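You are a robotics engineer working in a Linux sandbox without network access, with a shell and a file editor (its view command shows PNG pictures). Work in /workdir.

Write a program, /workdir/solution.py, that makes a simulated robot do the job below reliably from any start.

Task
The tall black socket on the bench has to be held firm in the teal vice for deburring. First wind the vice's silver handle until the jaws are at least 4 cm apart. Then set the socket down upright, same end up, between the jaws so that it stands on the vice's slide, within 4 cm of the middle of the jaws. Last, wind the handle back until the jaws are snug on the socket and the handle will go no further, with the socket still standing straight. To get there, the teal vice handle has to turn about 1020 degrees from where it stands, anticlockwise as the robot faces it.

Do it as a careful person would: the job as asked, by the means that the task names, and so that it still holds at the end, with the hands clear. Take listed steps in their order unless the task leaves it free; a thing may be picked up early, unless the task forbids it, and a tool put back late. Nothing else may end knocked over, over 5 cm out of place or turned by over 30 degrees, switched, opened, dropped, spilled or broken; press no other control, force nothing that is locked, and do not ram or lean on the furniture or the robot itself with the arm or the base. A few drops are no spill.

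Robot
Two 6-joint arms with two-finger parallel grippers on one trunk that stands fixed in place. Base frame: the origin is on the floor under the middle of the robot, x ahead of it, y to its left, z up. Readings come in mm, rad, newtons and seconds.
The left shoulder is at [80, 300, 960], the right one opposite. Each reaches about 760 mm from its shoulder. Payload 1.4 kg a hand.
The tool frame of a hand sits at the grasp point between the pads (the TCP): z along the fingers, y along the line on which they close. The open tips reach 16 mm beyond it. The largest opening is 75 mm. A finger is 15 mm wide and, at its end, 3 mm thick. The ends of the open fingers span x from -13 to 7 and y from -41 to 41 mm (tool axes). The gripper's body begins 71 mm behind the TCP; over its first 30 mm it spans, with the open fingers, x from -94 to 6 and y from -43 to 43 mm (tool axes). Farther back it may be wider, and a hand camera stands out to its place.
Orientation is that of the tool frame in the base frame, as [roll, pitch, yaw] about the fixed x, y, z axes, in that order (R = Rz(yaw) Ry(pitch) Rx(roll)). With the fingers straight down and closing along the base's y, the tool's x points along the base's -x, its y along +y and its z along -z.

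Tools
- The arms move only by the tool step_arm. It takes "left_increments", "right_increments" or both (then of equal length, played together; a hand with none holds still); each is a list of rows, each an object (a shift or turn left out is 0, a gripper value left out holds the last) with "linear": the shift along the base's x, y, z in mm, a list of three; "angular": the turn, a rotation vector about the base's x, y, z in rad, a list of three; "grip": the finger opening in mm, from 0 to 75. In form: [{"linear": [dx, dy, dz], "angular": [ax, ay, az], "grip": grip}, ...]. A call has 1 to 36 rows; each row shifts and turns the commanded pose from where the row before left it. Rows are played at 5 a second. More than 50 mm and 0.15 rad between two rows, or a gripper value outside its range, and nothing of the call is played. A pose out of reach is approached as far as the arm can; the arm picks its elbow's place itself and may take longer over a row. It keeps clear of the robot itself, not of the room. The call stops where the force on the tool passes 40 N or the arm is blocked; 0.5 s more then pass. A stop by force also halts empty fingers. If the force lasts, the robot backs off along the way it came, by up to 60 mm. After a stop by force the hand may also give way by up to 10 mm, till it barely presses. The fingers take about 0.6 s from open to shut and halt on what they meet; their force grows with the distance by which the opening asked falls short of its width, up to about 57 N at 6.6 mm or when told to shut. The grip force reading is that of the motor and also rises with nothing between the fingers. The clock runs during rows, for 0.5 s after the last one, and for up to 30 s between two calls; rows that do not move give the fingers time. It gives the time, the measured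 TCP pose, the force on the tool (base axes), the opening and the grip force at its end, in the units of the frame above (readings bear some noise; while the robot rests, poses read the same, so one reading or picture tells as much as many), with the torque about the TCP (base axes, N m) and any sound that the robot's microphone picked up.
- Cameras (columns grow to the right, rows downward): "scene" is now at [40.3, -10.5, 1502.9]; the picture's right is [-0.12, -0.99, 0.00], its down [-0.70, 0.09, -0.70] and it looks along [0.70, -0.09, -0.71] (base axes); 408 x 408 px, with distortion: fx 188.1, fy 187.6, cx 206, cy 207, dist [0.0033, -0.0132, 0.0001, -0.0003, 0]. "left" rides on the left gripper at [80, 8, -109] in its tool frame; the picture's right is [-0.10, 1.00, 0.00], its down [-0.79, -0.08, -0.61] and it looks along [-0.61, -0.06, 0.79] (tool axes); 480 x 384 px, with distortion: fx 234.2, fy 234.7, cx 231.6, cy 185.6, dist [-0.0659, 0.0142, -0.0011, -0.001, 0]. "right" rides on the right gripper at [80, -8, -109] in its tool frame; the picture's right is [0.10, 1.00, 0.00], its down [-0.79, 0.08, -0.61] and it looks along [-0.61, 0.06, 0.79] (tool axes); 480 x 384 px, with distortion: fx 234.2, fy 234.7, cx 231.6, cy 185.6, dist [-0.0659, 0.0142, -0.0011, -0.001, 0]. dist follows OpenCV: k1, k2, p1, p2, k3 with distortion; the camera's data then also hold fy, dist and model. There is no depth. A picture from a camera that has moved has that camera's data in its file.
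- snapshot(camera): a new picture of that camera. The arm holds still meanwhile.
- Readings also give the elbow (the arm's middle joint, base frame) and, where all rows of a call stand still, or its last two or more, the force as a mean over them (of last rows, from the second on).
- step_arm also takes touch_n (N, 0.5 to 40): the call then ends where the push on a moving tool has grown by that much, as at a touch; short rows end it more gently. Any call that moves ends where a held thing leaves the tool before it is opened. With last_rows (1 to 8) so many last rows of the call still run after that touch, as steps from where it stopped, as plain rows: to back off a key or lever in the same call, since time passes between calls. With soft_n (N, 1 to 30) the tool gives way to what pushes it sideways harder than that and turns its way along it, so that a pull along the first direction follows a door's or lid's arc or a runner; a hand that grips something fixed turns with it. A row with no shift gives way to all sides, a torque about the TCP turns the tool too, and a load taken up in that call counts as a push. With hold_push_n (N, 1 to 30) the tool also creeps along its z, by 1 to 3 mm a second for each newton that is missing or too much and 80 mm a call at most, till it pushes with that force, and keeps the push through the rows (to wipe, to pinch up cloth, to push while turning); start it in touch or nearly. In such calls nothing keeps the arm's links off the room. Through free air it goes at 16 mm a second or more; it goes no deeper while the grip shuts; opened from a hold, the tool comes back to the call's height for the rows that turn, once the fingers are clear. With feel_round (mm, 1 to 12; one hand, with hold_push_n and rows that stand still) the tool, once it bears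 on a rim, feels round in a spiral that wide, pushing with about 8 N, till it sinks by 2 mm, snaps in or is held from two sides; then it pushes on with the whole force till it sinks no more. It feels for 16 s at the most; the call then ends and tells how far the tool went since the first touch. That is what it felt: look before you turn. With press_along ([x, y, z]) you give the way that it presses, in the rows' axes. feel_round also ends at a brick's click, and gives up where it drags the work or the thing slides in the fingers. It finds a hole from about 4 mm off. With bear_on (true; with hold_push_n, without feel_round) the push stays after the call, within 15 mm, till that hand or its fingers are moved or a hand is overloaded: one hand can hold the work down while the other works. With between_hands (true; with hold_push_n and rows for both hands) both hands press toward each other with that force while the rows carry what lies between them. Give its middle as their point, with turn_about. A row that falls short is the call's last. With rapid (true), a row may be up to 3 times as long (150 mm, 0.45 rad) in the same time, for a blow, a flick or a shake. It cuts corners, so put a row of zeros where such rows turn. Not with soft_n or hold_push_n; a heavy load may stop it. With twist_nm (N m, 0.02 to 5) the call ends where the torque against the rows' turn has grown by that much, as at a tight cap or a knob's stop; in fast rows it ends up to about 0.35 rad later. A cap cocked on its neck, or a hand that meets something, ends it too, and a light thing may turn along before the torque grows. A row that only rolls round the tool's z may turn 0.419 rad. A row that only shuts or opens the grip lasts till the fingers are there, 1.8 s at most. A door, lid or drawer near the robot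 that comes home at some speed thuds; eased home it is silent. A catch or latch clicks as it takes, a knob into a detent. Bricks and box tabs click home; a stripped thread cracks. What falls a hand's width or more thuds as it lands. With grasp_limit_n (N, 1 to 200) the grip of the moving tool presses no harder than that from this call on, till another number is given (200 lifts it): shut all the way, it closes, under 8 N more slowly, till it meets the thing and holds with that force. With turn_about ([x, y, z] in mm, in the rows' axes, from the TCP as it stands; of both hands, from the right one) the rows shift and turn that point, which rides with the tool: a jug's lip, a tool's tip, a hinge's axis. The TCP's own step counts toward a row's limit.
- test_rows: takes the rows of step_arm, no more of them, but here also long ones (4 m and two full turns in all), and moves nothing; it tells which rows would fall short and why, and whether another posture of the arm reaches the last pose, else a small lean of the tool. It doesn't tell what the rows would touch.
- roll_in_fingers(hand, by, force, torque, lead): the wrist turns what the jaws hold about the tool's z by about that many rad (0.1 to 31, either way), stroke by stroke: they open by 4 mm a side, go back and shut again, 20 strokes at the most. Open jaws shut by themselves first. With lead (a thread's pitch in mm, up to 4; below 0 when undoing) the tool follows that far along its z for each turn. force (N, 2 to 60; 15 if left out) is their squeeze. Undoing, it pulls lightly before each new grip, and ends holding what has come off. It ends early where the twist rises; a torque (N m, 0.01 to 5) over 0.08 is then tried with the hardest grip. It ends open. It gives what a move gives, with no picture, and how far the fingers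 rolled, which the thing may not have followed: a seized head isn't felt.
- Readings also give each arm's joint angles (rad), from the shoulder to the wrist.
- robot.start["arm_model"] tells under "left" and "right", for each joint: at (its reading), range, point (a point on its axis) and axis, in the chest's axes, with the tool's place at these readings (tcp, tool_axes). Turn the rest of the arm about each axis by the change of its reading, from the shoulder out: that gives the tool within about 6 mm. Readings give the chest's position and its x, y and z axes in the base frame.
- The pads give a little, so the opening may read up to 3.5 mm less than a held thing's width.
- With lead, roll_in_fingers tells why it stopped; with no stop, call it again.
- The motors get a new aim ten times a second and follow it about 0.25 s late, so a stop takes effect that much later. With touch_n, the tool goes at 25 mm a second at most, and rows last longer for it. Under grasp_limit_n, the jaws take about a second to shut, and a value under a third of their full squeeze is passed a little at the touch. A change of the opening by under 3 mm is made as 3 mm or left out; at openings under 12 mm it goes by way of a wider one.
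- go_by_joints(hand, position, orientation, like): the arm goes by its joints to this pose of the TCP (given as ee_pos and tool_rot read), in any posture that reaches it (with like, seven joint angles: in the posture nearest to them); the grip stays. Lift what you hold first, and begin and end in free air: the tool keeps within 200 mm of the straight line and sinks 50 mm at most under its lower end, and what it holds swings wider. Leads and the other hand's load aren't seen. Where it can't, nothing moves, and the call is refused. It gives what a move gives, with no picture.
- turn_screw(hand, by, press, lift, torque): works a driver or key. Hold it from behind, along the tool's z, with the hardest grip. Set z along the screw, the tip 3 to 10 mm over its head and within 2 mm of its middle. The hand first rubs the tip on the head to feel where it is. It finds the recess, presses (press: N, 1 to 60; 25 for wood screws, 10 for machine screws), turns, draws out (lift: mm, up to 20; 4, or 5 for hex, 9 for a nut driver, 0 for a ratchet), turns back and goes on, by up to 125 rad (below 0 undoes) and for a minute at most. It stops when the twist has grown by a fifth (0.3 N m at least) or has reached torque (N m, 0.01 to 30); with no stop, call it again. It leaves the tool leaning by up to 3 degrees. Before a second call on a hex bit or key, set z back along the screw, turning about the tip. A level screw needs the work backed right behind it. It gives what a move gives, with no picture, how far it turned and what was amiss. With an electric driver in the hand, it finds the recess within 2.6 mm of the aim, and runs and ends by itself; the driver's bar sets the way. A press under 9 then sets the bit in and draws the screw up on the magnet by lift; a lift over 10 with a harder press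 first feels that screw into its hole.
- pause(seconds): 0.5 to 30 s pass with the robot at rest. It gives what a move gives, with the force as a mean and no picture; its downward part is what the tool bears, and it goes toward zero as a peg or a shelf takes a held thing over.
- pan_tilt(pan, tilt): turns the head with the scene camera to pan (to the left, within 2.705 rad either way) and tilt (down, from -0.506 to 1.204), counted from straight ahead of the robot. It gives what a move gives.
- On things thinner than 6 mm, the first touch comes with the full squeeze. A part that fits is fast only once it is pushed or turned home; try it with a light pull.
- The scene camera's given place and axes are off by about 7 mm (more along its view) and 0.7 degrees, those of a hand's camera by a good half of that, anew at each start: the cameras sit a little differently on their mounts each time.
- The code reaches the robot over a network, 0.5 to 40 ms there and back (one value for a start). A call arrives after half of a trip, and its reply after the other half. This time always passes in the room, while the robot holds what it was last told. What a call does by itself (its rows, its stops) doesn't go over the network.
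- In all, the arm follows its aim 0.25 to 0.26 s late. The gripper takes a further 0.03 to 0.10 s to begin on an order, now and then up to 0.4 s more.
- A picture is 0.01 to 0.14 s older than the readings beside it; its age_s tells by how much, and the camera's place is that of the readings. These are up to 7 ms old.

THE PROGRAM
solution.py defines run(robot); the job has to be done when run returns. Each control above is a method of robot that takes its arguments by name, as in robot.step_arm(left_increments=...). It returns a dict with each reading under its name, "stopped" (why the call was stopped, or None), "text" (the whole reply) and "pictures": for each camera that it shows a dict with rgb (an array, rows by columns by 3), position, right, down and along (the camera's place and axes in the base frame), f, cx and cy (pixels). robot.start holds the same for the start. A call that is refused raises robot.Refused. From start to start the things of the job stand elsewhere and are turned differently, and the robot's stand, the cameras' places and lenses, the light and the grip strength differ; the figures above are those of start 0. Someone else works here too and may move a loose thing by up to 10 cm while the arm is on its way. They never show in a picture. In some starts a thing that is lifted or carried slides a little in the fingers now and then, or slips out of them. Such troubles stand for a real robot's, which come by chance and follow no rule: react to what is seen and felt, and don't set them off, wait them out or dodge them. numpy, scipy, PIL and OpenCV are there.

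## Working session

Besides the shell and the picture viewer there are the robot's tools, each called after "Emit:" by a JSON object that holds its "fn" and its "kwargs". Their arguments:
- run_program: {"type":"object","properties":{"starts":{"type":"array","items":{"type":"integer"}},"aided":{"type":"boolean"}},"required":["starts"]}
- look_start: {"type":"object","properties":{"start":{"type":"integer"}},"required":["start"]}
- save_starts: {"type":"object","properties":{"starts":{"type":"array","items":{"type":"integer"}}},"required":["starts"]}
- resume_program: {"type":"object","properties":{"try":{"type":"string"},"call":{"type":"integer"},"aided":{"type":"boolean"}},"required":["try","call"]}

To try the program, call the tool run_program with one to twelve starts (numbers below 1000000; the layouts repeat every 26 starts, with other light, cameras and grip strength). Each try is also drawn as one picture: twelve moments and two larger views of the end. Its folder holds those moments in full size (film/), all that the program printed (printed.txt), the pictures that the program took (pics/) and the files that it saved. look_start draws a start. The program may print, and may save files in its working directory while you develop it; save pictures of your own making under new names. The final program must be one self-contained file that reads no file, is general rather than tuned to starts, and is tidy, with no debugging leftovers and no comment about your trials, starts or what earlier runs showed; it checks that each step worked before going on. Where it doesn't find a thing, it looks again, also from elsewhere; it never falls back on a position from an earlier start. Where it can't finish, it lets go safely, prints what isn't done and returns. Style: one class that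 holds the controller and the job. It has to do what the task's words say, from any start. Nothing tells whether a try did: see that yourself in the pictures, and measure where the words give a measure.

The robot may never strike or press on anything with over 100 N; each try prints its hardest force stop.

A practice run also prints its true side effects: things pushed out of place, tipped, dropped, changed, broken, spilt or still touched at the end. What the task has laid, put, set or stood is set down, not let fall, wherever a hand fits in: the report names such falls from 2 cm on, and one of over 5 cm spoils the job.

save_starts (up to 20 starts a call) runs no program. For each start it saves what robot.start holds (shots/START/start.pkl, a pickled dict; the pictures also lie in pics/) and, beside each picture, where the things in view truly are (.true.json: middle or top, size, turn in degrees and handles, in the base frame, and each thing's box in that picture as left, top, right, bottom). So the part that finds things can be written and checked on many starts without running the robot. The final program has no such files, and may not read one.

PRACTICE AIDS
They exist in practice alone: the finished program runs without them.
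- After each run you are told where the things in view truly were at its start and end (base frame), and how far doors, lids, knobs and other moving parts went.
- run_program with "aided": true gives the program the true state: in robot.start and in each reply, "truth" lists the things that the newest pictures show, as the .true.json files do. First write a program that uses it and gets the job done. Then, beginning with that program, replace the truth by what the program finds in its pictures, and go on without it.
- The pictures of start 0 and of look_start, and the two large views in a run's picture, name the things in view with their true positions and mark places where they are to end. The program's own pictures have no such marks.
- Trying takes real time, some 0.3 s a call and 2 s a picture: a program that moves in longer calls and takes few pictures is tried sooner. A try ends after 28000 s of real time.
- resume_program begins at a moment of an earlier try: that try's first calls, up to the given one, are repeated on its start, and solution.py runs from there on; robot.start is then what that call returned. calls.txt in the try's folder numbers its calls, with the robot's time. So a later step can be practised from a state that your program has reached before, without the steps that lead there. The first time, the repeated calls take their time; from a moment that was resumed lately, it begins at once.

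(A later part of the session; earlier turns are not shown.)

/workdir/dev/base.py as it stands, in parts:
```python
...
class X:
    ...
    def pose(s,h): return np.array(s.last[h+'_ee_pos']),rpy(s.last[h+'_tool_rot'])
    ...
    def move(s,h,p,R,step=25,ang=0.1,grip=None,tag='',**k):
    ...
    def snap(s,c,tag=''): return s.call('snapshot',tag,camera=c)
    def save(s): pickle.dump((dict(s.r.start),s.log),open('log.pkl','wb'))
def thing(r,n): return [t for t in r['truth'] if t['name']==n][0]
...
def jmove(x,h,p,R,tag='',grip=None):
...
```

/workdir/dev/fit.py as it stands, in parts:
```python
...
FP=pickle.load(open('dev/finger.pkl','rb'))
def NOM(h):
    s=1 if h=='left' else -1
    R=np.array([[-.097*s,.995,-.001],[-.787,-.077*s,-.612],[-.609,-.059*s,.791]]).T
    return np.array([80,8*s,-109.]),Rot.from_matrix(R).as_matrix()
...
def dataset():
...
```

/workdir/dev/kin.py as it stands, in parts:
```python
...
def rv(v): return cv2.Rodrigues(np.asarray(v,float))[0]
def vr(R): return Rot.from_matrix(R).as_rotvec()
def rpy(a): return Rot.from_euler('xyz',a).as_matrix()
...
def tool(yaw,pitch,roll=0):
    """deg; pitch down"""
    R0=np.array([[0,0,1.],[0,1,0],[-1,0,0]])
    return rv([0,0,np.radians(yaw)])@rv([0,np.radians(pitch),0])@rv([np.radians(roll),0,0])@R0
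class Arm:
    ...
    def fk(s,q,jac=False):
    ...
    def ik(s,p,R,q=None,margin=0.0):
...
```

```bash
cd /workdir && cat > dev/t15.py <<'E'
from model2 import *
D=dataset(); g,poses=pickle.load(open('dev/g2.pkl','rb')); O=np.array([643,70,840.])
L={r:pickle.load(open(f'runs/{r}/log.pkl','rb')) for r in('005_start2','007_start2')}
data={'left':[],'right':[]}
for d,ps in zip(D,poses):
    run,i=d.name.split(); i=int(i); st,log=L[run]; h=log[i][2]['camera']; j=i
    while log[j][0]!='step_arm': j-=1
    r=log[j][3]; e=FP[1][4+(h=='right')]; p,R=NOM(h); mp,mR=p+e[:3],rv(e[3:])@R
    Rt=ps[1]@mR.T; pt=ps[0]+O-Rt@mp; Rr=rpy(r[h+'_tool_rot']); q=np.array(r[h+'_joint angles'])[J]
    print(d.name,h,pt-r[h+'_ee_pos'],np.degrees(vr(Rt@Rr.T)),q)
    if i not in(91,93,23): data[h].append((q,pt,Rt))
for h in data:
    A=Arm(st,h)
    def res(x):
        o=[]
        for q,pt,Rt in data[h]:
            p,R=A.fk(q+x[:6]); o.append(np.r_[p+x[6:9]+R@x[9:12]-pt,vr(R@Rt.T)*200])
        return np.r_[np.ravel(o),x[6:]*.3,x[:6]*30]
    s=least_squares(res,np.zeros(12)); print(h,np.degrees(s.x[:6]),s.x[6:],s.fun[:-12].reshape(-1,6).std(0))
E
python3 dev/t15.py
```

```text
005_start2 3 right [-3.75  2.79  0.51] [ 0.02 -1.81 -1.93] [0.65 0.93 0.31 1.47 1.63 0.12]
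005_start2 5 right [-2.35  2.39 -1.37] [ 0.37 -2.43 -1.67] [0.65 1.06 0.27 1.33 1.65 0.1 ]
005_start2 7 right [-5.43  2.15  1.75] [ 0.2  -0.18 -1.01] [ 0.59  1.11  0.17  1.07  1.54 -0.  ]
005_start2 9 right [-4.98  1.55  1.44] [ 0.46 -1.27 -1.49] [ 0.71  1.06  0.11  1.38  1.9  -0.28]
005_start2 11 right [-4.49  3.19 -1.36] [ 0.35 -2.1  -1.35] [0.66 1.11 0.06 1.53 1.65 0.11]
005_start2 13 right [-2.4   0.89 -2.4 ] [ 0.92 -2.05 -0.67] [0.74 1.18 0.06 1.41 1.85 0.3 ]
005_start2 15 right [-3.46  2.4   1.08] [ 0.97 -0.22 -0.75] [0.96 1.41 0.06 1.28 2.58 0.89]
005_start2 19 right [-5.7   3.66  1.33] [ 0.54  0.19 -0.52] [0.87 1.37 0.07 1.27 2.22 0.7 ]
005_start2 21 right [-3.49  2.41  1.17] [-0.22 -1.17 -1.52] [ 0.56  1.07  0.06  1.54  1.49 -0.09]
005_start2 23 right [-1.34 -1.17  4.16] [-1.46  0.15 -1.13] [ 0.37  1.22  0.15  1.38  1.01 -0.65]
005_start2 35 left [-6.02  2.87 -2.09] [ 0.65 -0.67  0.75] [ 0.38  0.58  0.79  1.38  1.52 -0.12]
005_start2 37 left [-4.28  0.65 -3.22] [ 1.03 -0.22  0.57] [ 0.38  0.37  1.37  0.89  1.5  -0.13]
005_start2 39 left [-4.86  1.33 -2.89] [ 0.75  0.74 -0.06] [ 0.34  0.92  0.29  1.37  1.47 -0.15]
005_start2 41 left [-5.89  1.49 -3.48] [ 0.81  0.82 -0.15] [ 0.34  1.    0.28  1.06  1.5  -0.07]
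005_start2 43 left [-4.61  1.2  -2.64] [0.47 0.88 0.16] [ 0.2   0.99  0.31  1.16  1.08 -0.47]
005_start2 49 left [-6.17  2.26 -2.64] [ 0.69 -0.24  0.69] [ 0.28  0.35  1.19  1.1   1.45 -0.22]
007_start2 1 right [-6.31 -1.05  8.67] [ 0.67  0.96 -0.96] [ 0.73 -0.02  2.32 -0.11  2.04  0.3 ]
007_start2 3 right [-7.22 -4.39  3.9 ] [ 1.22 -0.18  0.09] [ 0.96  0.9   1.86 -1.18  2.54  1.57]
007_start2 24 right [-8.95 -2.66  4.04] [ 1.29 -0.13  0.32] [ 0.94  0.82  1.98 -1.2   2.44  1.61]
007_start2 45 right [-7.65 -4.55  3.76] [ 1.24 -0.09 -0.05] [ 1.    0.89  1.9  -1.22  2.58  1.57]
007_start2 51 right [-8.18 -4.78  2.43] [ 0.9  -0.16 -0.79] [ 1.01  0.91  1.9  -1.22  2.58 -1.56]
007_start2 54 right [-8.07 -2.3   6.3 ] [ 0.65  0.47 -1.32] [ 0.26  0.27  2.15 -0.38  1.57 -0.01]
007_start2 59 right [-8.57 -3.17  5.09] [ 0.47  0.13 -1.53] [ 0.27  0.55  1.83 -0.36  1.57  0.  ]
007_start2 65 right [-7.43 -1.43  2.24] [ 0.43  0.12 -1.44] [0.27 0.43 1.58 0.13 1.57 0.  ]
007_start2 71 right [-8.04 -0.62  0.7 ] [ 0.58  0.15 -1.  ] [ 0.43  0.64  1.21  0.18  1.44 -0.07]
007_start2 91 right [-1.06  3.74 -0.82] [1.07 0.91 1.41] [ 0.57  0.68  1.06  0.18  1.56 -0.01]
007_start2 93 right [-9.62 -2.74 -2.24] [ 2.07 -1.47 -1.19] [ 0.57  0.23  1.72 -0.02  1.56 -0.01]
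left [ 0.36 -0.18 -0.15  0.74  0.87  0.31] [-1.59  1.04 -2.73  1.32 -0.05  0.26] [0.65 0.7  0.5  0.68 1.91 1.59]
right [-0.18  0.67  0.25 -1.44  0.6   0.81] [-10.22  -0.11   6.37  -0.22   0.77   0.47] [1.36 1.12 1.73 0.65 3.21 1.73]
```

```bash
cd /workdir && cat > dev/t16.py <<'E'
from util import *
st=pickle.load(open('shots/0/start.pkl','rb'))
A={h:Arm(st,h) for h in('left','right')}
a=A['right']; print(a.pt,a.ax,a.rng,a.q0)
p,R,Jm,P=a.fk(np.array([0,1.57,.24,0,1.57,0]),True); print(P,p,R)
def margin(h,p,th,dy=0):
    a=A[h]; c=a.pt[0][:2]; d=p[:2]-c; y=np.degrees(np.arctan2(d[1],d[0])); u=np.r_[d/np.linalg.norm(d),0]
    lo,hi=-150,150
    for i in range(9):
        m=(lo+hi)/2
        if a.ik(p+u*m,tool(y+dy,th),margin=.03)[1]<.5: lo=m
        else: hi=m
    return round(lo)
for hx,hy in((633,70),(633,20),(583,-30),(583,20),(583,70),(583,120),(533,20),(533,70),(533,120),(533,170)):
    S=np.array([hx+77-4,hy-220,905.]); G=np.array([hx+87-4,hy-3,1020.])
    print(hx,hy,'R goal',[margin('right',G,t) for t in(0,5,10,15,20,25,35)],'L goal',[margin('left',G,t) for t in(5,15,25,35)],'R sock',[margin('right',S,t) for t in(5,25,45)],'L sock',[margin('left',S,t) for t in(5,15,25)])
E
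python3 dev/t16.py
```

```text
[[  60.1 -300.   919.1]
 [  80.1 -300.1  960. ]
 [ 199.4 -300.6 1195.5]
 [ 441.4 -301.8 1124.1]
 [ 480.7 -302.  1050.1]
 [ 441.1 -301.5 1014.8]] [[ 0.    0.    1.  ]
 [ 0.    1.    0.  ]
 [ 0.    1.    0.  ]
 [ 0.    1.    0.  ]
 [-1.    0.    0.  ]
 [-0.    0.01 -1.  ]] [[-2.58  3.02]
 [-1.54  2.06]
 [ 0.03  3.05]
 [-1.54  1.54]
 [ 0.03  3.11]
 [-2.06  2.06]] [-0.    0.47  1.63  1.05  1.56 -0.  ]
[[  60.1  -300.    919.1 ]
 [  80.1  -300.01  960.  ]
 [ 344.09 -299.94  960.23]
 [ 596.41 -300.    960.43]
 [ 677.57 -300.02  981.25]
 [ 702.58 -299.93  934.47]] [ 819.44 -299.86  860.75] [[-0.24 -0.    0.97]
 [-0.    1.    0.  ]
 [-0.97  0.   -0.24]]
633 70 R goal [10, 0, -12, -26, -43, -62, -105] L goal [56, 29, -6, -49] R sock [104, 60, -14] L sock [-20, -38, -64]
633 20 R goal [33, 23, 11, -4, -20, -39, -81] L goal [38, 11, -25, -67] R sock [114, 70, -4] L sock [-50, -67, -93]
583 -30 R goal [99, 90, 77, 63, 46, 28, -15] L goal [60, 34, -2, -45] R sock [149, 125, 51] L sock [-44, -61, -87]
583 20 R goal [77, 68, 56, 42, 25, 6, -37] L goal [83, 56, 21, -22] R sock [149, 120, 45] L sock [-11, -28, -54]
583 70 R goal [53, 43, 31, 17, 0, -19, -62] L goal [103, 76, 40, -2] R sock [149, 109, 35] L sock [21, 3, -23]
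583 120 R goal [26, 16, 4, -11, -27, -46, -88] L goal [119, 92, 57, 13] R sock [139, 95, 21] L sock [49, 32, 6]
533 20 R goal [121, 112, 100, 86, 69, 50, 7] L goal [128, 101, 66, 23] R sock [149, 149, 94] L sock [27, 10, -17]
533 70 R goal [95, 86, 74, 59, 42, 23, -19] L goal [149, 122, 87, 44] R sock [149, 149, 83] L sock [60, 42, 16]
533 120 R goal [66, 57, 45, 30, 13, -5, -48] L goal [149, 140, 104, 62] R sock [149, 142, 68] L sock [90, 73, 47]
533 170 R goal [35, 26, 13, -1, -18, -36, -79] L goal [149, 149, 118, 75] R sock [149, 123, 49] L sock [118, 101, 75]
```

```bash
cd /workdir && python3 - <<'E'
import pickle,numpy as np
st,log=pickle.load(open('runs/007_start2/log.pkl','rb'))
for i in range(58,72):
    n,tag,k,r,c=log[i]; print(i,n,tag,[t['centre'] for t in r.get('truth',[]) if t['name']=='impact socket'])
print(log[64][3]['text']); print(log[64][3].keys()); print(st.keys())
E
cat > dev/e4.py <<'E'
def run(robot):
    x=X(robot); T={}; g='right'
    def sock(tag=''):
        s=[t for t in x.last.get('truth',[]) if t['name']=='impact socket']
        if s: T['s']=s[0]
        print('   S',tag,[(t['centre'],t['tilt']) for t in s],x.last[g+'_grip_width'],x.last['stopped'],[ (k,v) for k,v in x.last.items() if 'sound' in k or 'hear' in k])
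        return np.array(T['s']['centre'])
    def see(c,tag=''):
        r=x.snap(c,tag); x.last=dict(x.last,truth=r['truth'])
    def fine(h,p,R,tag='',n=2):
        for i in range(n):
            pm,Rm=x.pose(h); pc,Rc=x.cmd[h]
            if np.linalg.norm(p-pm)<1.2: break
            x.move(h,pc+p-pm,R@Rm.T@Rc,tag=tag+' fine')
    def rel(h,d,tag='',**k):
        pc,Rc=x.cmd[h]; r=x.move(h,pc+d,Rc,tag=tag,**k)
        if r['stopped']: x.cmd[h]=x.pose(h)
        return sock(tag)
    try:
        S=sock('start'); H0=np.array(thing(robot.start,'teal vice handle')['centre']); th=24
        def yaw(h,p): return np.degrees(np.arctan2(p[1]-x.A[h].pt[0][1],p[0]-60))
        jmove(x,g,H0+[-130,-150,30],tool(10,30),'pre'); see(g,'pre'); sock('pre')
        for it in range(4):
            S=np.array(T['s']['centre']); R=tool(yaw(g,S),th); f=tool(yaw(g,S),0)[:,2]
            p=np.r_[S[:2],903]-0*f
            jmove(x,g,p-70*f+[0,0,20],R,'pregrasp'); see(g,'pregrasp')
            if np.linalg.norm(sock('pregrasp')-S)>4: continue
            x.move(g,p,R,tag='grasp'); sock('in'); fine(g,p,R); see(g,'at')
            if np.linalg.norm(sock('at')-S)<10: break
            rel(g,-70*f+[0,0,20],'back')
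        rel(g,0,'shut',grip=0)
        rel(g,np.array([0,0,45]),'lift1'); see(g,'lift1')
        for d in ([0,0,50],[0,0,55],[0,50,0],[0,40,0],[0,-40,0],[0,-50,0],[0,0,-55],[0,0,-50]):
            rel(g,np.array(d),'carry')
            if x.last[g+'_grip_width']<25: print('DROPPED',x.last['text']); see(g,'dropped'); see('scene','dropped'); sock(); return
        see(g,'end'); rel(g,np.array([0,0,-45]),'down'); rel(g,0,'open',grip=60)
    finally: x.save()
E
cat dev/kin.py dev/base.py dev/e4.py > solution.py
```

```text
58 step_arm  fine [[610.0, -150.0, 877.0]]
59 snapshot at [[610.0, -150.0, 877.0]]
60 step_arm shut [[610.0, -150.0, 878.0]]
61 snapshot shut [[610.0, -150.0, 878.0]]
62 step_arm lift1 [[603.0, -152.0, 878.0]]
63 snapshot lift1 [[603.0, -152.0, 878.0]]
64 step_arm lift2 [[596.0, -153.0, 954.0]]
65 snapshot lift2 [[596.0, -153.0, 954.0]]
66 step_arm far [[547.0, -47.0, 953.0]]
67 snapshot far [[547.0, -47.0, 953.0]]
68 step_arm side [[604.0, -23.0, 962.0]]
69 step_arm  fine [[617.0, -18.0, 984.0]]
70 step_arm  fine [[621.0, -16.0, 990.0]]
71 snapshot side [[621.0, -16.0, 990.0]]
time_s: 147.8
left_ee_pos: [398.3, 301.3, 886.3]
left_tool_rot: [-3.134, 0.005, 3.142]
left_contact_force: [-0.2, -0.7, 0.8]
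left_mean force: [-0.19, 0.16, -0.14]
left_wrist_torque: [0.03, -0.01, -0.03]
left_grip_width: 75.0
left_grip_force: 0.0
left_joint angles: [-0.005, 0.464, 0.0, 1.623, 1.047, 1.564, -0.007]
left_elbow: [198.1, 301.0, 1195.8]
right_ee_pos: [596.5, -153.2, 982.5]
right_tool_rot: [3.142, 1.0, -2.878]
right_contact_force: [6.2, 0.9, -3.4]
right_mean force: [-0.85, -0.63, -6.01]
right_wrist_torque: [-0.08, 0.12, 0.06]
right_grip_width: 33.2
right_grip_force: 51.9
right_joint angles: [0.267, 0.431, 0.0, 1.581, 0.127, 1.574, 0.002]
right_elbow: [186.1, -265.0, 1200.1]
right joints allow a turn about the tool's z of: [2.094, -2.094]
chest position: [0.1, 0.1, 959.8]
chest axes: [[1.0, 0.0, -0.0001], [0.0, 1.0, 0.0], [0.0001, 0.0, 1.0]]
head pan, tilt: [0.01, 0.969]
stops so far: 1, the hardest at 41 N
dict_keys(['stopped', 'text', 'time_s', 'left_ee_pos', 'left_tool_rot', 'left_contact_force', 'left_mean force', 'left_wrist_torque', 'left_grip_width', 'left_grip_force', 'left_joint angles', 'left_elbow', 'right_ee_pos', 'right_tool_rot', 'right_contact_force', 'right_mean force', 'right_wrist_torque', 'right_grip_width', 'right_grip_force', 'right_joint angles', 'right_elbow', "right joints allow a turn about the tool's z of", 'chest position', 'chest axes', 'head pan, tilt', 'stops so far', 'truth', 'pictures'])
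dict_keys(['stopped', 'text', 'time_s', 'left_ee_pos', 'left_tool_rot', 'left_contact_force', 'left_wrist_torque', 'left_grip_width', 'left_grip_force', 'left_joint angles', 'left_elbow', 'right_ee_pos', 'right_tool_rot', 'right_contact_force', 'right_wrist_torque', 'right_grip_width', 'right_grip_force', 'right_joint angles', 'right_elbow', 'chest position', 'chest axes', 'head pan, tilt', 'truth', 'pictures', 'arm_model'])
```

Emit:
{"fn": "run_program", "kwargs": {"starts": [0,1,3,4,5,6,7,8,9,10,11,12], "aided": true}}

```text
start 0: the program ran to its end; ended at 26 s after 22 calls; force stops 0; side effects: none; picture: runs/008_start0/film.png
truly, at the start (base frame, mm): teal vice handle middle [633.0, 70.0, 915.0], turned to 1620.0 degrees (shut 0.0, open 2880.0); impact socket middle [710.0, -150.0, 877.0], turned -90.0 degrees; teal vice jaws top [729.0, 70.0, 937.0], turned -90.0 degrees; socket middle [700.0, 251.0, 859.0], turned -90.0 degrees; teal vice jaw middle [722.0, 70.0, 930.0], slid to 27.0 (shut 0.0, open 48.0)
truly, at the end (base frame, mm): teal vice handle middle [633.0, 70.0, 915.0], turned to 1620.0 degrees (shut 0.0, open 2880.0); impact socket middle [710.0, -179.0, 877.0], turned -91.0 degrees; teal vice jaws top [729.0, 70.0, 937.0], turned -90.0 degrees; teal vice jaw middle [722.0, 70.0, 930.0], slid to 27.0 (shut 0.0, open 48.0); socket middle [700.0, 251.0, 859.0], turned -90.0 degrees; rail anvil middle [1020.0, -282.0, 915.0], turned -90.0 degrees
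truly, parts that move: teal vice handle turns from 0 (shut) to 2880 (open) degrees: 1620 at the start, 1620 to 1620 on the way, 1620 at the end; teal vice jaw slides from 0 (shut) to 48 (open) mm: 27 at the start, 27 to 27 on the way, 27 at the end
.5, 0.5, -4.0] T [0.02, -0.17, -0.01] g 33.3 57.4 None
   S lift1 [([701.0, -153.0, 879.0], 5)] 33.3 None []
carry right t 13.3 p [ 700.4 -156.   939.4] dp [-12.   -2.9 -51.8] dR [-1.44  6.65 -0.13] q [0.22 0.88 1.03 0.2  1.56 0.  ] F [1.2, 0.8, -5.2] T [0.0, -0.08, -0.02] g 33.3 57.0 None
   S carry [([695.0, -156.0, 911.0], 8)] 33.3 None []
carry right t 14.8 p [ 705.5 -155.2 1013.9] dp [ -6.9  -2.1 -32.3] dR [-0.99  4.81 -0.08] q [0.22 0.89 0.74 0.45 1.56 0.  ] F [-3.6, -0.5, -4.3] T [-0.02, -0.13, -0.02] g 33.3 57.2 None
   S carry [([701.0, -154.0, 986.0], 6)] 33.3 None []
carry right t 16.1 p [ 705.  -105.7 1022.5] dp [ -7.4  -2.6 -23.7] dR [-1.21  4.23  0.55] q [0.3  1.03 0.44 0.6  1.63 0.03] F [4.9, 1.4, 0.2] T [-0.02, 0.0, 0.03] g 33.3 57.3 None
   S carry [([701.0, -106.0, 994.0], 5)] 33.3 None []
carry right t 16.8 p [ 705.2  -94.8 1018.6] dp [ -7.2 -31.7 -27.6] dR [-1.38  4.43  0.24] q [0.33 1.1  0.32 0.66 1.65 0.04] F [-6.1, -2.9, -4.1] T [0.02, -0.13, 0.08] g 33.3 57.2 None
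   S carry [([703.0, -96.0, 987.0], 6)] 33.3 None []
carry right t 18.1 p [ 703.1 -131.9  993.1] dp [ -9.3 -28.8 -53.1] dR [-1.7   7.24 -0.44] q [0.26 0.96 0.66 0.51 1.61 0.02] F [3.5, 1.4, -4.4] T [-0.04, 0.02, -0.04] g 33.3 57.2 None
   S carry [([698.0, -132.0, 964.0], 8)] 33.3 None []
carry right t 19.4 p [ 703.8 -181.8 1003.3] dp [ -8.6 -28.7 -42.9] dR [-1.16  6.3  -0.46] q [ 0.17  0.87  0.81  0.44  1.53 -0.02] F [9.1, 0.6, -1.4] T [-0.05, 0.09, -0.09] g 33.3 56.8 None
   S carry [([699.0, -183.0, 975.0], 7)] 33.3 None []
carry right t 21.0 p [ 699.1 -182.3  944.9] dp [-13.3 -29.2 -46.3] dR [-1.23  6.81 -0.52] q [ 0.17  0.84  1.07  0.2   1.52 -0.02] F [7.2, 1.7, -2.6] T [0.02, 0.06, -0.08] g 33.3 57.2 None
   S carry [([694.0, -183.0, 915.0], 7)] 33.3 None []
carry right t 22.3 p [ 700.3 -181.6  920.3] dp [-12.1 -28.5 -20.9] dR [-0.74  4.34 -0.34] q [ 0.17  0.84  1.21  0.02  1.52 -0.02] F [0.8, 0.8, -1.7] T [0.0, 0.06, -0.06] g 33.3 57.0 None
   S carry [([697.0, -182.0, 892.0], 4)] 33.3 None []
down right t 23.6 p [ 710.2 -179.4  904.7] dp [ -2.2 -26.3   8.5] dR [ 0.08 -0.17 -0.3 ] q [ 0.17  0.88  1.28 -0.16  1.52 -0.02] F [-1.3, -1.4, 2.1] T [-0.07, 0.25, -0.07] g 33.3 57.2 None
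   S down [([709.0, -180.0, 878.0], 1)] 33.3 None []
open right t 25.8 p [ 710.1 -179.2  905.1] dp [ -2.3 -26.1   8.9] dR [ 0.1  -0.29 -0.3 ] q [ 0.17  0.88  1.28 -0.16  1.52 -0.02] F [-0.7, 0.1, -0.1] T [0.01, 0.03, 0.01] g 60.3 0.0 None
   S open [([710.0, -179.0, 877.0], 0)] 60.3 None []

start 1: the program ran to its end; ended at 24 s after 21 calls; force stops 0; side effects: none; picture: runs/008_start1/film.png
truly, at the start (base frame, mm): teal vice handle middle [633.0, 70.0, 915.0], turned to 1620.0 degrees (shut 0.0, open 2880.0); impact socket middle [710.0, -150.0, 877.0], turned -90.0 degrees; socket middle [700.0, 251.0, 859.0], turned -90.0 degrees; teal vice jaw middle [722.0, 70.0, 930.0], slid to 27.0 (shut 0.0, open 48.0)
truly, at the end (base frame, mm): teal vice handle middle [633.0, 70.0, 915.0], turned to 1620.0 degrees (shut 0.0, open 2880.0); impact socket middle [707.0, -176.0, 877.0], turned -91.0 degrees; teal vice jaws top [729.0, 70.0, 937.0], turned -90.0 degrees; teal vice jaw middle [722.0, 70.0, 930.0], slid to 27.0 (shut 0.0, open 48.0); socket middle [700.0, 251.0, 859.0], turned -90.0 degrees; rail anvil middle [1020.0, -282.0, 915.0], turned -90.0 degrees
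truly, parts that move: teal vice handle turns from 0 (shut) to 2880 (open) degrees: 1620 at the start, 1620 to 1620 on the way, 1620 at the end; teal vice jaw slides from 0 (shut) to 48 (open) mm: 27 at the start, 27 to 27 on the way, 27 at the end
 T [0.01, -0.17, -0.08] g 33.3 54.9 None
   S lift1 [([700.0, -150.0, 879.0], 5)] 33.3 None []
carry right t 12.4 p [ 700.1 -153.2  941.8] dp [-10.4  -3.7 -51.1] dR [-1.68  6.42 -0.28] q [ 0.23  0.88  1.03  0.2   1.57 -0.01] F [0.6, 0.4, -5.4] T [0.01, -0.12, -0.05] g 33.3 54.8 None
   S carry [([695.0, -151.0, 913.0], 8)] 33.3 None []
carry right t 14.0 p [ 702.9 -152.3 1017.2] dp [ -7.6  -2.8 -30.7] dR [-1.28  4.57 -0.39] q [ 0.23  0.88  0.75  0.45  1.57 -0.01] F [-6.3, -2.2, -4.5] T [0.0, -0.11, -0.03] g 33.3 55.0 None
   S carry [([698.0, -150.0, 989.0], 6)] 33.3 None []
carry right t 15.3 p [ 702.1 -100.6 1019.9] dp [ -8.4  -1.1 -28. ] dR [-1.51  4.39  0.58] q [0.32 1.01 0.5  0.57 1.64 0.03] F [-7.6, -1.3, -5.1] T [0.01, -0.08, 0.07] g 33.3 55.4 None
   S carry [([697.0, -98.0, 992.0], 5)] 33.3 None []
carry right t 16.1 p [ 702.3  -91.  1018.5] dp [ -8.2 -31.5 -29.4] dR [-1.72  4.4   0.17] q [0.33 1.07 0.38 0.63 1.66 0.04] F [-10.0, -5.0, -3.7] T [0.04, -0.13, 0.06] g 33.3 55.1 None
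   S carry [([698.0, -91.0, 991.0], 5)] 33.3 None []
carry right t 17.4 p [ 702.6 -129.6 1002.2] dp [ -7.9 -30.1 -45.7] dR [-1.75  6.29 -0.6 ] q [0.27 0.95 0.66 0.5  1.61 0.02] F [7.7, 2.3, -0.5] T [-0.04, 0.03, -0.07] g 33.3 54.6 None
   S carry [([697.0, -128.0, 974.0], 7)] 33.3 None []
carry right t 18.8 p [ 702.4 -180.  1002.8] dp [ -8.1 -30.5 -45.1] dR [-1.22  6.41 -0.65] q [ 0.18  0.86  0.82  0.43  1.53 -0.02] F [9.2, 2.5, -0.3] T [0.0, 0.06, -0.07] g 33.3 54.5 None
   S carry [([697.0, -179.0, 974.0], 8)] 33.3 None []
carry right t 20.3 p [ 699.5 -180.   951.1] dp [-11.  -30.5 -41.8] dR [-1.16  6.13 -0.59] q [ 0.18  0.84  1.07  0.2   1.53 -0.02] F [8.3, 0.9, -2.0] T [-0.06, 0.07, -0.09] g 33.3 55.0 None
   S carry [([695.0, -179.0, 923.0], 7)] 33.3 None []
carry right t 21.6 p [ 700.1 -179.6  924. ] dp [-10.4 -30.1 -18.9] dR [-0.72  3.94 -0.58] q [ 0.18  0.84  1.21  0.03  1.53 -0.02] F [0.4, 0.1, 0.0] T [0.02, 0.01, -0.03] g 33.3 54.3 None
   S carry [([697.0, -178.0, 897.0], 5)] 33.3 None []
down right t 23.0 p [ 708.3 -178.3  904. ] dp [ -2.2 -28.8   6.1] dR [-0.04  0.04 -0.53] q [ 0.18  0.87  1.28 -0.15  1.53 -0.02] F [-0.2, 0.1, 2.2] T [-0.03, 0.16, -0.04] g 33.2 55.1 None
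   S down [([707.0, -176.0, 878.0], 1)] 33.2 None []
open right t 24.4 p [ 708.2 -178.3  903.6] dp [ -2.3 -28.8   5.7] dR [-0.07  0.15 -0.53] q [ 0.18  0.87  1.28 -0.15  1.53 -0.02] F [-2.5, 0.0, 2.2] T [-0.02, 0.12, -0.08] g 60.2 0.0 None
   S open [([707.0, -176.0, 877.0], 0)] 60.2 None []

start 3: the program ran to its end; ended at 25 s after 21 calls; force stops 0; side effects: none; picture: runs/008_start3/film.png
truly, at the start (base frame, mm): teal vice handle middle [533.0, 20.0, 915.0], turned to 1620.0 degrees (shut 0.0, open 2880.0); impact socket middle [610.0, -200.0, 877.0], turned -90.0 degrees; teal vice jaws top [630.0, 20.0, 937.0], turned -90.0 degrees; socket middle [600.0, 201.0, 859.0], turned -90.0 degrees; teal vice jaw middle [622.0, 20.0, 930.0], slid to 27.0 (shut 0.0, open 48.0)
truly, at the end (base frame, mm): teal vice handle middle [533.0, 20.0, 915.0], turned to 1620.0 degrees (shut 0.0, open 2880.0); impact socket middle [611.0, -200.0, 877.0], turned -94.0 degrees; teal vice jaws top [630.0, 20.0, 937.0], turned -90.0 degrees; teal vice jaw middle [622.0, 20.0, 930.0], slid to 27.0 (shut 0.0, open 48.0); socket middle [600.0, 201.0, 859.0], turned -90.0 degrees; rail anvil middle [920.0, -332.0, 915.0], turned -90.0 degrees
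truly, parts that move: teal vice handle turns from 0 (shut) to 2880 (open) degrees: 1620 at the start, 1620 to 1620 on the way, 1620 at the end; teal vice jaw slides from 0 (shut) to 48 (open) mm: 27 at the start, 27 to 27 on the way, 27 at the end
-0.1, -6.1] T [0.02, -0.13, 0.03] g 33.3 51.3 None
   S lift1 [([594.0, -203.0, 879.0], 6)] 33.3 None []
carry right t 12.3 p [ 600.9 -201.7  956.1] dp [-11.   -1.7 -37.2] dR [-1.04  5.8  -0.05] q [ 0.18  0.42  1.73 -0.05  1.57 -0.  ] F [-0.9, 0.4, -4.9] T [-0.02, -0.13, -0.03] g 33.3 50.8 None
   S carry [([597.0, -202.0, 930.0], 6)] 33.3 None []
carry right t 13.8 p [ 603.  -201.6 1008.4] dp [ -8.9  -1.6 -39.9] dR [-1.08  6.02  0.  ] q [ 0.18  0.38  1.57  0.15  1.57 -0.  ] F [-0.2, -0.2, -4.6] T [0.05, -0.13, -0.01] g 33.3 51.6 None
   S carry [([599.0, -202.0, 982.0], 6)] 33.3 None []
carry right t 15.1 p [ 601.4 -151.3 1026.5] dp [-10.5  -1.3 -21.8] dR [-1.29  4.11  0.69] q [0.29 0.4  1.5  0.18 1.66 0.04] F [-4.3, -1.6, -4.3] T [0.03, -0.1, 0.04] g 33.0 48.9 None
   S carry [([598.0, -152.0, 999.0], 3)] 33.0 None []
carry right t 16.5 p [ 602.1 -113.3 1023. ] dp [ -9.8  -3.3 -25.3] dR [-1.79  4.53  0.72] q [0.37 0.46 1.42 0.21 1.73 0.07] F [-5.5, -2.1, -4.5] T [-0.01, -0.1, 0.08] g 33.0 50.0 None
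   S carry [([598.0, -115.0, 995.0], 3)] 33.0 None []
carry right t 17.8 p [ 603.6 -152.  1011.6] dp [ -8.3  -2.  -36.7] dR [-1.68  6.08 -0.33] q [0.29 0.43 1.49 0.2  1.67 0.05] F [5.6, 2.2, -2.2] T [0.0, 0.04, -0.05] g 33.0 49.9 None
   S carry [([599.0, -153.0, 983.0], 5)] 33.0 None []
carry right t 19.1 p [ 604.3 -202.5 1012.7] dp [ -7.6  -2.5 -35.6] dR [-1.12  6.13 -0.46] q [0.18 0.39 1.55 0.18 1.57 0.  ] F [5.2, 0.9, -2.1] T [-0.02, 0.05, -0.07] g 33.0 50.0 None
   S carry [([600.0, -203.0, 985.0], 5)] 33.0 None []
carry right t 20.6 p [ 601.9 -203.   975.3] dp [-10.  -3. -18.] dR [-0.67  4.47 -0.31] q [ 0.18  0.39  1.71 -0.02  1.57  0.  ] F [-0.6, 0.8, 0.3] T [-0.03, 0.0, -0.09] g 33.0 50.1 None
   S carry [([598.0, -203.0, 948.0], 3)] 33.0 None []
carry right t 21.9 p [ 600.1 -203.2  922.2] dp [-11.8  -3.2 -21.1] dR [-0.8   4.91 -0.41] q [ 0.18  0.46  1.83 -0.2   1.57  0.  ] F [-0.8, 0.3, -0.5] T [-0.01, 0.07, -0.05] g 33.0 49.5 None
   S carry [([596.0, -203.0, 895.0], 3)] 33.0 None []
down right t 23.2 p [ 611.2 -201.2  904.9] dp [-0.7 -1.2  6.6] dR [-0.02  0.22 -0.28] q [ 0.18  0.53  1.89 -0.41  1.57 -0.  ] F [-0.8, -0.9, 3.8] T [-0.04, 0.26, -0.08] g 33.0 49.3 None
   S down [([610.0, -201.0, 878.0], 2)] 33.0 None []
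open right t 25.4 p [ 611.1 -200.7  905.3] dp [-0.8 -0.7  7. ] dR [-0.02  0.22 -0.28] q [ 0.18  0.52  1.89 -0.4   1.57 -0.  ] F [-0.3, 0.7, -0.3] T [0.01, 0.02, 0.01] g 60.1 0.0 None
   S open [([611.0, -200.0, 877.0], 0)] 60.1 None []

start 4: the program ran to its end; ended at 25 s after 22 calls; force stops 0; side effects: none; picture: runs/008_start4/film.png
truly, at the start (base frame, mm): teal vice handle middle [633.0, 20.0, 915.0], turned to 1620.0 degrees (shut 0.0, open 2880.0); impact socket middle [710.0, -200.0, 877.0], turned -90.0 degrees; teal vice jaws top [729.0, 20.0, 937.0], turned -90.0 degrees; socket middle [700.0, 201.0, 859.0], turned -90.0 degrees; teal vice jaw middle [722.0, 20.0, 930.0], slid to 27.0 (shut 0.0, open 48.0)
truly, at the end (base frame, mm): teal vice handle middle [633.0, 20.0, 915.0], turned to 1620.0 degrees (shut 0.0, open 2880.0); impact socket middle [709.0, -204.0, 877.0], turned -91.0 degrees; teal vice jaws top [729.0, 20.0, 937.0], turned -90.0 degrees; teal vice jaw middle [722.0, 20.0, 930.0], slid to 27.0 (shut 0.0, open 48.0); socket middle [700.0, 201.0, 859.0], turned -90.0 degrees; rail anvil middle [1020.0, -332.0, 915.0], turned -90.0 degrees
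truly, parts that move: teal vice handle turns from 0 (shut) to 2880 (open) degrees: 1620 at the start, 1620 to 1620 on the way, 1620 at the end; teal vice jaw slides from 0 (shut) to 48 (open) mm: 27 at the start, 27 to 27 on the way, 27 at the end
 F [-5.2, 0.4, -5.8] T [0.0, -0.2, -0.07] g 33.4 50.3 None
   S lift1 [([700.0, -202.0, 879.0], 5)] 33.4 None []
carry right t 13.1 p [ 700.4 -202.2  943.4] dp [-11.3  -0.5 -49.3] dR [-0.92  6.39 -0.  ] q [ 0.15  0.83  1.12  0.17  1.56 -0.  ] F [0.9, 0.1, -4.9] T [0.01, -0.11, -0.03] g 33.4 49.7 None
   S carry [([696.0, -202.0, 916.0], 7)] 33.4 None []
carry right t 14.6 p [ 705.3 -203.  1027.5] dp [ -6.4  -1.3 -20.2] dR [-0.51  3.62 -0.06] q [ 0.15  0.81  0.84  0.4   1.56 -0.01] F [-7.5, -0.9, -4.6] T [-0.03, -0.17, -0.02] g 33.4 49.8 None
   S carry [([701.0, -202.0, 1001.0], 4)] 33.4 None []
carry right t 15.9 p [ 704.9 -153.2 1021.7] dp [ -6.8  -1.5 -26. ] dR [-1.    4.58  0.63] q [0.24 0.9  0.7  0.48 1.63 0.03] F [-7.9, -1.7, -5.9] T [0.05, -0.1, 0.06] g 33.4 50.4 None
   S carry [([696.0, -151.0, 993.0], 5)] 33.4 None []
carry right t 17.3 p [ 703.  -112.9 1022.7] dp [ -8.7  -1.2 -25. ] dR [-1.23  4.3   0.64] q [0.31 0.98 0.54 0.56 1.7  0.06] F [1.9, 0.7, -0.8] T [0.01, 0.02, 0.07] g 33.4 50.3 None
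   S carry [([690.0, -108.0, 992.0], 6)] 33.4 None []
carry right t 18.6 p [ 704.2 -154.8  999.7] dp [ -7.5  -3.1 -48. ] dR [-1.56  6.93 -0.4 ] q [0.24 0.92 0.71 0.48 1.65 0.04] F [10.8, 2.8, -1.2] T [-0.01, 0.04, -0.04] g 33.4 49.6 None
   S carry [([695.0, -154.0, 970.0], 8)] 33.4 None []
carry right t 19.9 p [ 706.  -204.7 1002. ] dp [ -5.7  -3.  -45.7] dR [-0.93  6.51 -0.57] q [ 0.15  0.85  0.84  0.42  1.57 -0.  ] F [9.2, 1.8, -1.1] T [-0.08, -0.01, -0.04] g 33.4 50.3 None
   S carry [([700.0, -206.0, 974.0], 7)] 33.4 None []
carry right t 21.4 p [ 702.1 -203.3  947.4] dp [ -9.6  -1.6 -45.3] dR [-0.93  6.62 -0.46] q [0.15 0.83 1.09 0.19 1.57 0.  ] F [8.3, 1.0, -2.9] T [0.02, 0.05, -0.01] g 33.4 50.1 None
   S carry [([698.0, -206.0, 920.0], 7)] 33.4 None []
carry right t 22.8 p [ 701.4 -204.5  914.6] dp [-10.3  -2.8 -28.1] dR [-0.63  5.05 -0.42] q [0.15 0.84 1.23 0.02 1.57 0.  ] F [3.5, 0.1, -1.2] T [0.01, 0.03, -0.07] g 33.4 50.2 None
   S carry [([698.0, -205.0, 888.0], 6)] 33.4 None []
down right t 24.1 p [ 710.6 -203.2  903.6] dp [-1.1 -1.5  5.9] dR [ 0.1   0.29 -0.41] q [ 0.15  0.87  1.3  -0.16  1.57  0.  ] F [5.8, 1.2, 1.2] T [-0.06, 0.16, -0.12] g 33.4 50.6 None
   S down [([709.0, -204.0, 878.0], 1)] 33.4 None []
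open right t 25.4 p [ 712.  -202.4  904.5] dp [ 0.3 -0.7  6.8] dR [ 0.28 -0.55 -0.3 ] q [ 0.15  0.87  1.3  -0.18  1.56  0.  ] F [1.1, 0.1, 1.6] T [0.01, 0.1, -0.09] g 60.2 0.0 None
   S open [([709.0, -204.0, 877.0], 0)] 60.2 None []

start 5: the program ran to its end; ended at 27 s after 22 calls; force stops 0; side effects: none; picture: runs/008_start5/film.png
truly, at the start (base frame, mm): teal vice handle middle [533.0, 170.0, 915.0], turned to 1620.0 degrees (shut 0.0, open 2880.0); impact socket middle [610.0, -50.0, 877.0], turned -90.0 degrees; socket middle [600.0, 351.0, 859.0], turned -90.0 degrees; teal vice jaw middle [622.0, 170.0, 930.0], slid to 27.0 (shut 0.0, open 48.0); socket middle [441.0, 722.0, 949.0], turned -101.0 degrees
truly, at the end (base frame, mm): teal vice handle middle [533.0, 170.0, 915.0], turned to 1620.0 degrees (shut 0.0, open 2880.0); impact socket middle [612.0, -60.0, 877.0], turned -87.0 degrees; teal vice jaws top [630.0, 170.0, 937.0], turned -90.0 degrees; socket middle [600.0, 351.0, 859.0], turned -90.0 degrees; teal vice jaw middle [622.0, 170.0, 930.0], slid to 27.0 (shut 0.0, open 48.0); rail anvil middle [920.0, -182.0, 915.0], turned -90.0 degrees; socket middle [441.0, 722.0, 949.0], turned -101.0 degrees
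truly, parts that move: teal vice handle turns from 0 (shut) to 2880 (open) degrees: 1620 at the start, 1620 to 1620 on the way, 1620 at the end; teal vice jaw slides from 0 (shut) to 48 (open) mm: 27 at the start, 27 to 27 on the way, 27 at the end
6] q [ 0.43  0.65  1.6  -0.16  1.56  0.  ] F [-0.6, 0.1, -5.6] T [0.08, -0.11, 0.01] g 33.5 52.8 None
   S lift1 [([598.0, -58.0, 879.0], 6)] 33.5 None []
carry right t 14.2 p [600.4 -53.1 952.3] dp [-11.5  -2.1 -41.9] dR [-2.13  5.63  0.36] q [0.43 0.59 1.49 0.02 1.56 0.  ] F [0.9, 0.3, -5.2] T [0.09, -0.06, 0.07] g 33.5 52.0 None
   S carry [([597.0, -58.0, 924.0], 7)] 33.5 None []
carry right t 15.8 p [ 603.5  -52.4 1005.7] dp [ -8.4  -1.4 -43.5] dR [-2.29  5.86  0.31] q [0.42 0.57 1.31 0.23 1.56 0.  ] F [0.4, -0.5, -5.0] T [0.08, -0.07, 0.03] g 33.5 52.0 None
   S carry [([600.0, -57.0, 977.0], 7)] 33.5 None []
carry right t 17.1 p [ 602.7   -4.9 1021.1] dp [ -9.2  -3.9 -28.1] dR [-2.26  4.11  0.51] q [0.52 0.64 1.15 0.29 1.64 0.03] F [-7.1, -4.3, -4.3] T [0.06, -0.08, 0.08] g 33.5 51.8 None
   S carry [([601.0, -10.0, 993.0], 7)] 33.5 None []
carry right t 18.5 p [ 603.3   34.7 1022. ] dp [ -8.6  -4.3 -27.2] dR [-2.53  3.98  0.58] q [0.58 0.75 0.96 0.37 1.7  0.06] F [-7.5, -5.4, -5.9] T [0.06, -0.05, 0.07] g 33.5 51.7 None
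   S carry [([602.0, 29.0, 993.0], 7)] 33.5 None []
carry right t 19.8 p [ 605.3   -5.6 1005.3] dp [ -6.6  -4.6 -43.9] dR [-3.26  5.98 -0.31] q [0.52 0.68 1.13 0.32 1.66 0.04] F [7.4, 5.1, -1.6] T [0.01, 0.05, -0.04] g 33.5 51.9 None
   S carry [([602.0, -11.0, 976.0], 9)] 33.5 None []
carry right t 21.2 p [ 605.7  -55.2 1010.9] dp [ -6.2  -4.2 -38.3] dR [-2.63  5.84 -0.54] q [0.42 0.57 1.28 0.26 1.57 0.  ] F [6.8, 3.4, -2.2] T [0.0, 0.04, -0.06] g 33.5 52.4 None
   S carry [([602.0, -61.0, 983.0], 8)] 33.5 None []
carry right t 22.7 p [603.  -56.1 967.6] dp [ -8.9  -5.1 -26.6] dR [-2.06  4.71 -0.44] q [0.42 0.57 1.47 0.05 1.57 0.  ] F [3.0, 1.6, -1.4] T [-0.02, 0.05, -0.07] g 33.5 52.1 None
   S carry [([600.0, -62.0, 940.0], 7)] 33.5 None []
carry right t 24.1 p [601.  -56.5 921.9] dp [-10.9  -5.5 -22.3] dR [-1.96  4.57 -0.38] q [ 0.42  0.62  1.59 -0.12  1.57  0.  ] F [0.0, -0.5, -1.3] T [-0.03, 0.13, -0.07] g 33.5 52.1 None
   S carry [([598.0, -62.0, 895.0], 6)] 33.5 None []
down right t 25.5 p [610.7 -51.4 904.7] dp [-1.2 -0.4  5.5] dR [-0.04  0.4  -0.44] q [ 0.42  0.67  1.64 -0.31  1.57  0.  ] F [-0.1, 0.0, 3.1] T [-0.06, 0.17, -0.01] g 33.5 51.9 None
   S down [([610.0, -57.0, 878.0], 3)] 33.5 None []
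open right t 26.8 p [612.5 -50.7 905.3] dp [0.6 0.3 6.1] dR [ 0.28 -0.14 -0.28] q [ 0.42  0.67  1.64 -0.32  1.57  0.  ] F [0.2, 0.3, 2.1] T [0.01, 0.12, -0.04] g 60.5 0.1 None
   S open [([612.0, -60.0, 877.0], 0)] 60.5 None []

start 6: the program ran to its end; ended at 25 s after 21 calls; force stops 0; side effects: none; picture: runs/008_start6/film.png
truly, at the start (base frame, mm): teal vice handle middle [583.0, 20.0, 915.0], turned to 1620.0 degrees (shut 0.0, open 2880.0); impact socket middle [660.0, -200.0, 877.0], turned -90.0 degrees; teal vice jaws top [680.0, 20.0, 937.0], turned -90.0 degrees; socket middle [650.0, 201.0, 859.0], turned -90.0 degrees; teal vice jaw middle [672.0, 20.0, 930.0], slid to 27.0 (shut 0.0, open 48.0)
truly, at the end (base frame, mm): teal vice handle middle [583.0, 20.0, 915.0], turned to 1620.0 degrees (shut 0.0, open 2880.0); impact socket middle [657.0, -202.0, 877.0], turned -91.0 degrees; teal vice jaws top [680.0, 20.0, 937.0], turned -90.0 degrees; teal vice jaw middle [672.0, 20.0, 930.0], slid to 27.0 (shut 0.0, open 48.0); socket middle [650.0, 201.0, 859.0], turned -90.0 degrees; rail anvil middle [970.0, -332.0, 915.0], turned -90.0 degrees
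truly, parts that move: teal vice handle turns from 0 (shut) to 2880 (open) degrees: 1620 at the start, 1620 to 1620 on the way, 1620 at the end; teal vice jaw slides from 0 (shut) to 48 (open) mm: 27 at the start, 27 to 27 on the way, 27 at the end
0.4, -5.9] T [0.01, -0.12, 0.0] g 33.3 55.5 None
   S lift1 [([645.0, -200.0, 879.0], 6)] 33.3 None []
carry right t 12.6 p [ 648.5 -202.7  952.1] dp [-13.   -1.5 -42.1] dR [-1.06  6.49 -0.3 ] q [ 0.16  0.6   1.47  0.04  1.57 -0.01] F [-0.5, 0.1, -5.7] T [0.02, -0.06, -0.05] g 33.3 55.8 None
   S carry [([643.0, -201.0, 923.0], 7)] 33.3 None []
carry right t 14.2 p [ 652.2 -202.3 1003.2] dp [ -9.3  -1.1 -46. ] dR [-1.13  6.88 -0.3 ] q [ 0.16  0.59  1.28  0.25  1.57 -0.01] F [-4.1, 0.9, -7.2] T [0.0, -0.07, -0.06] g 33.3 55.0 None
   S carry [([647.0, -200.0, 974.0], 7)] 33.3 None []
carry right t 15.5 p [ 651.9 -152.5 1026.7] dp [ -9.6  -1.3 -22.5] dR [-1.19  4.54  0.48] q [0.26 0.6  1.19 0.28 1.65 0.03] F [-6.5, -1.5, -3.8] T [0.01, -0.05, 0.1] g 33.3 55.7 None
   S carry [([648.0, -150.0, 998.0], 5)] 33.3 None []
carry right t 16.9 p [ 650.8 -114.1 1020.1] dp [-10.7  -2.9 -29.1] dR [-1.77  5.12  0.47] q [0.34 0.66 1.11 0.33 1.72 0.06] F [-5.6, -3.8, -5.2] T [0.05, -0.05, 0.08] g 33.3 55.6 None
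   S carry [([646.0, -112.0, 991.0], 6)] 33.3 None []
carry right t 18.2 p [ 652.6 -153.  1005.4] dp [ -8.9  -1.8 -43.8] dR [-1.54  6.81 -0.21] q [0.26 0.64 1.19 0.29 1.66 0.04] F [6.6, 1.9, -0.9] T [-0.01, 0.11, -0.07] g 33.3 55.4 None
   S carry [([647.0, -150.0, 976.0], 7)] 33.3 None []
carry right t 19.6 p [ 652.5 -203.2 1007.5] dp [ -9.   -2.  -41.7] dR [-0.99  6.73 -0.55] q [ 0.16  0.58  1.27  0.26  1.57 -0.  ] F [7.1, 1.3, -2.4] T [-0.01, 0.12, -0.07] g 33.3 55.6 None
   S carry [([648.0, -202.0, 978.0], 7)] 33.3 None []
carry right t 21.1 p [ 649.8 -203.5  968.9] dp [-11.7  -2.3 -25.3] dR [-0.62  5.17 -0.35] q [ 0.16  0.58  1.45  0.06  1.57 -0.  ] F [0.8, 0.3, -0.6] T [0.02, 0.07, -0.04] g 33.3 55.7 None
   S carry [([646.0, -202.0, 940.0], 5)] 33.3 None []
carry right t 22.5 p [ 648.  -203.9  917.9] dp [-13.5  -2.7 -26.3] dR [-0.68  5.57 -0.35] q [ 0.16  0.64  1.57 -0.11  1.57 -0.  ] F [0.0, 0.3, -1.3] T [0.01, 0.14, -0.04] g 33.3 55.8 None
   S carry [([644.0, -202.0, 889.0], 6)] 33.3 None []
down right t 23.9 p [ 660.1 -201.9  904.1] dp [-1.4 -0.7  4.9] dR [ 0.15  0.3  -0.26] q [ 0.16  0.68  1.63 -0.31  1.57 -0.  ] F [-0.3, 0.8, 2.0] T [0.01, 0.16, -0.03] g 33.0 54.9 None
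   S down [([658.0, -200.0, 878.0], 3)] 33.0 None []
open right t 25.2 p [ 661.4 -201.3  906.2] dp [-0.1 -0.1  7. ] dR [ 0.25 -0.38 -0.37] q [ 0.16  0.68  1.63 -0.32  1.57 -0.  ] F [0.1, -0.3, 1.1] T [-0.01, 0.1, 0.0] g 60.1 0.0 None
   S open [([657.0, -202.0, 877.0], 0)] 60.1 None []

start 7: the program ran to its end; ended at 26 s after 22 calls; force stops 0; side effects: none; picture: runs/008_start7/film.png
truly, at the start (base frame, mm): teal vice handle middle [533.0, 70.0, 915.0], turned to 1620.0 degrees (shut 0.0, open 2880.0); impact socket middle [610.0, -150.0, 877.0], turned -90.0 degrees; teal vice jaws top [630.0, 70.0, 937.0], turned -90.0 degrees; socket middle [600.0, 251.0, 859.0], turned -90.0 degrees; teal vice jaw middle [622.0, 70.0, 930.0], slid to 27.0 (shut 0.0, open 48.0)
truly, at the end (base frame, mm): teal vice handle middle [533.0, 70.0, 915.0], turned to 1620.0 degrees (shut 0.0, open 2880.0); impact socket middle [607.0, -153.0, 877.0], turned -90.0 degrees; teal vice jaws top [630.0, 70.0, 937.0], turned -90.0 degrees; socket middle [600.0, 251.0, 859.0], turned -90.0 degrees; teal vice jaw middle [622.0, 70.0, 930.0], slid to 27.0 (shut 0.0, open 48.0); rail anvil middle [920.0, -282.0, 915.0], turned -90.0 degrees
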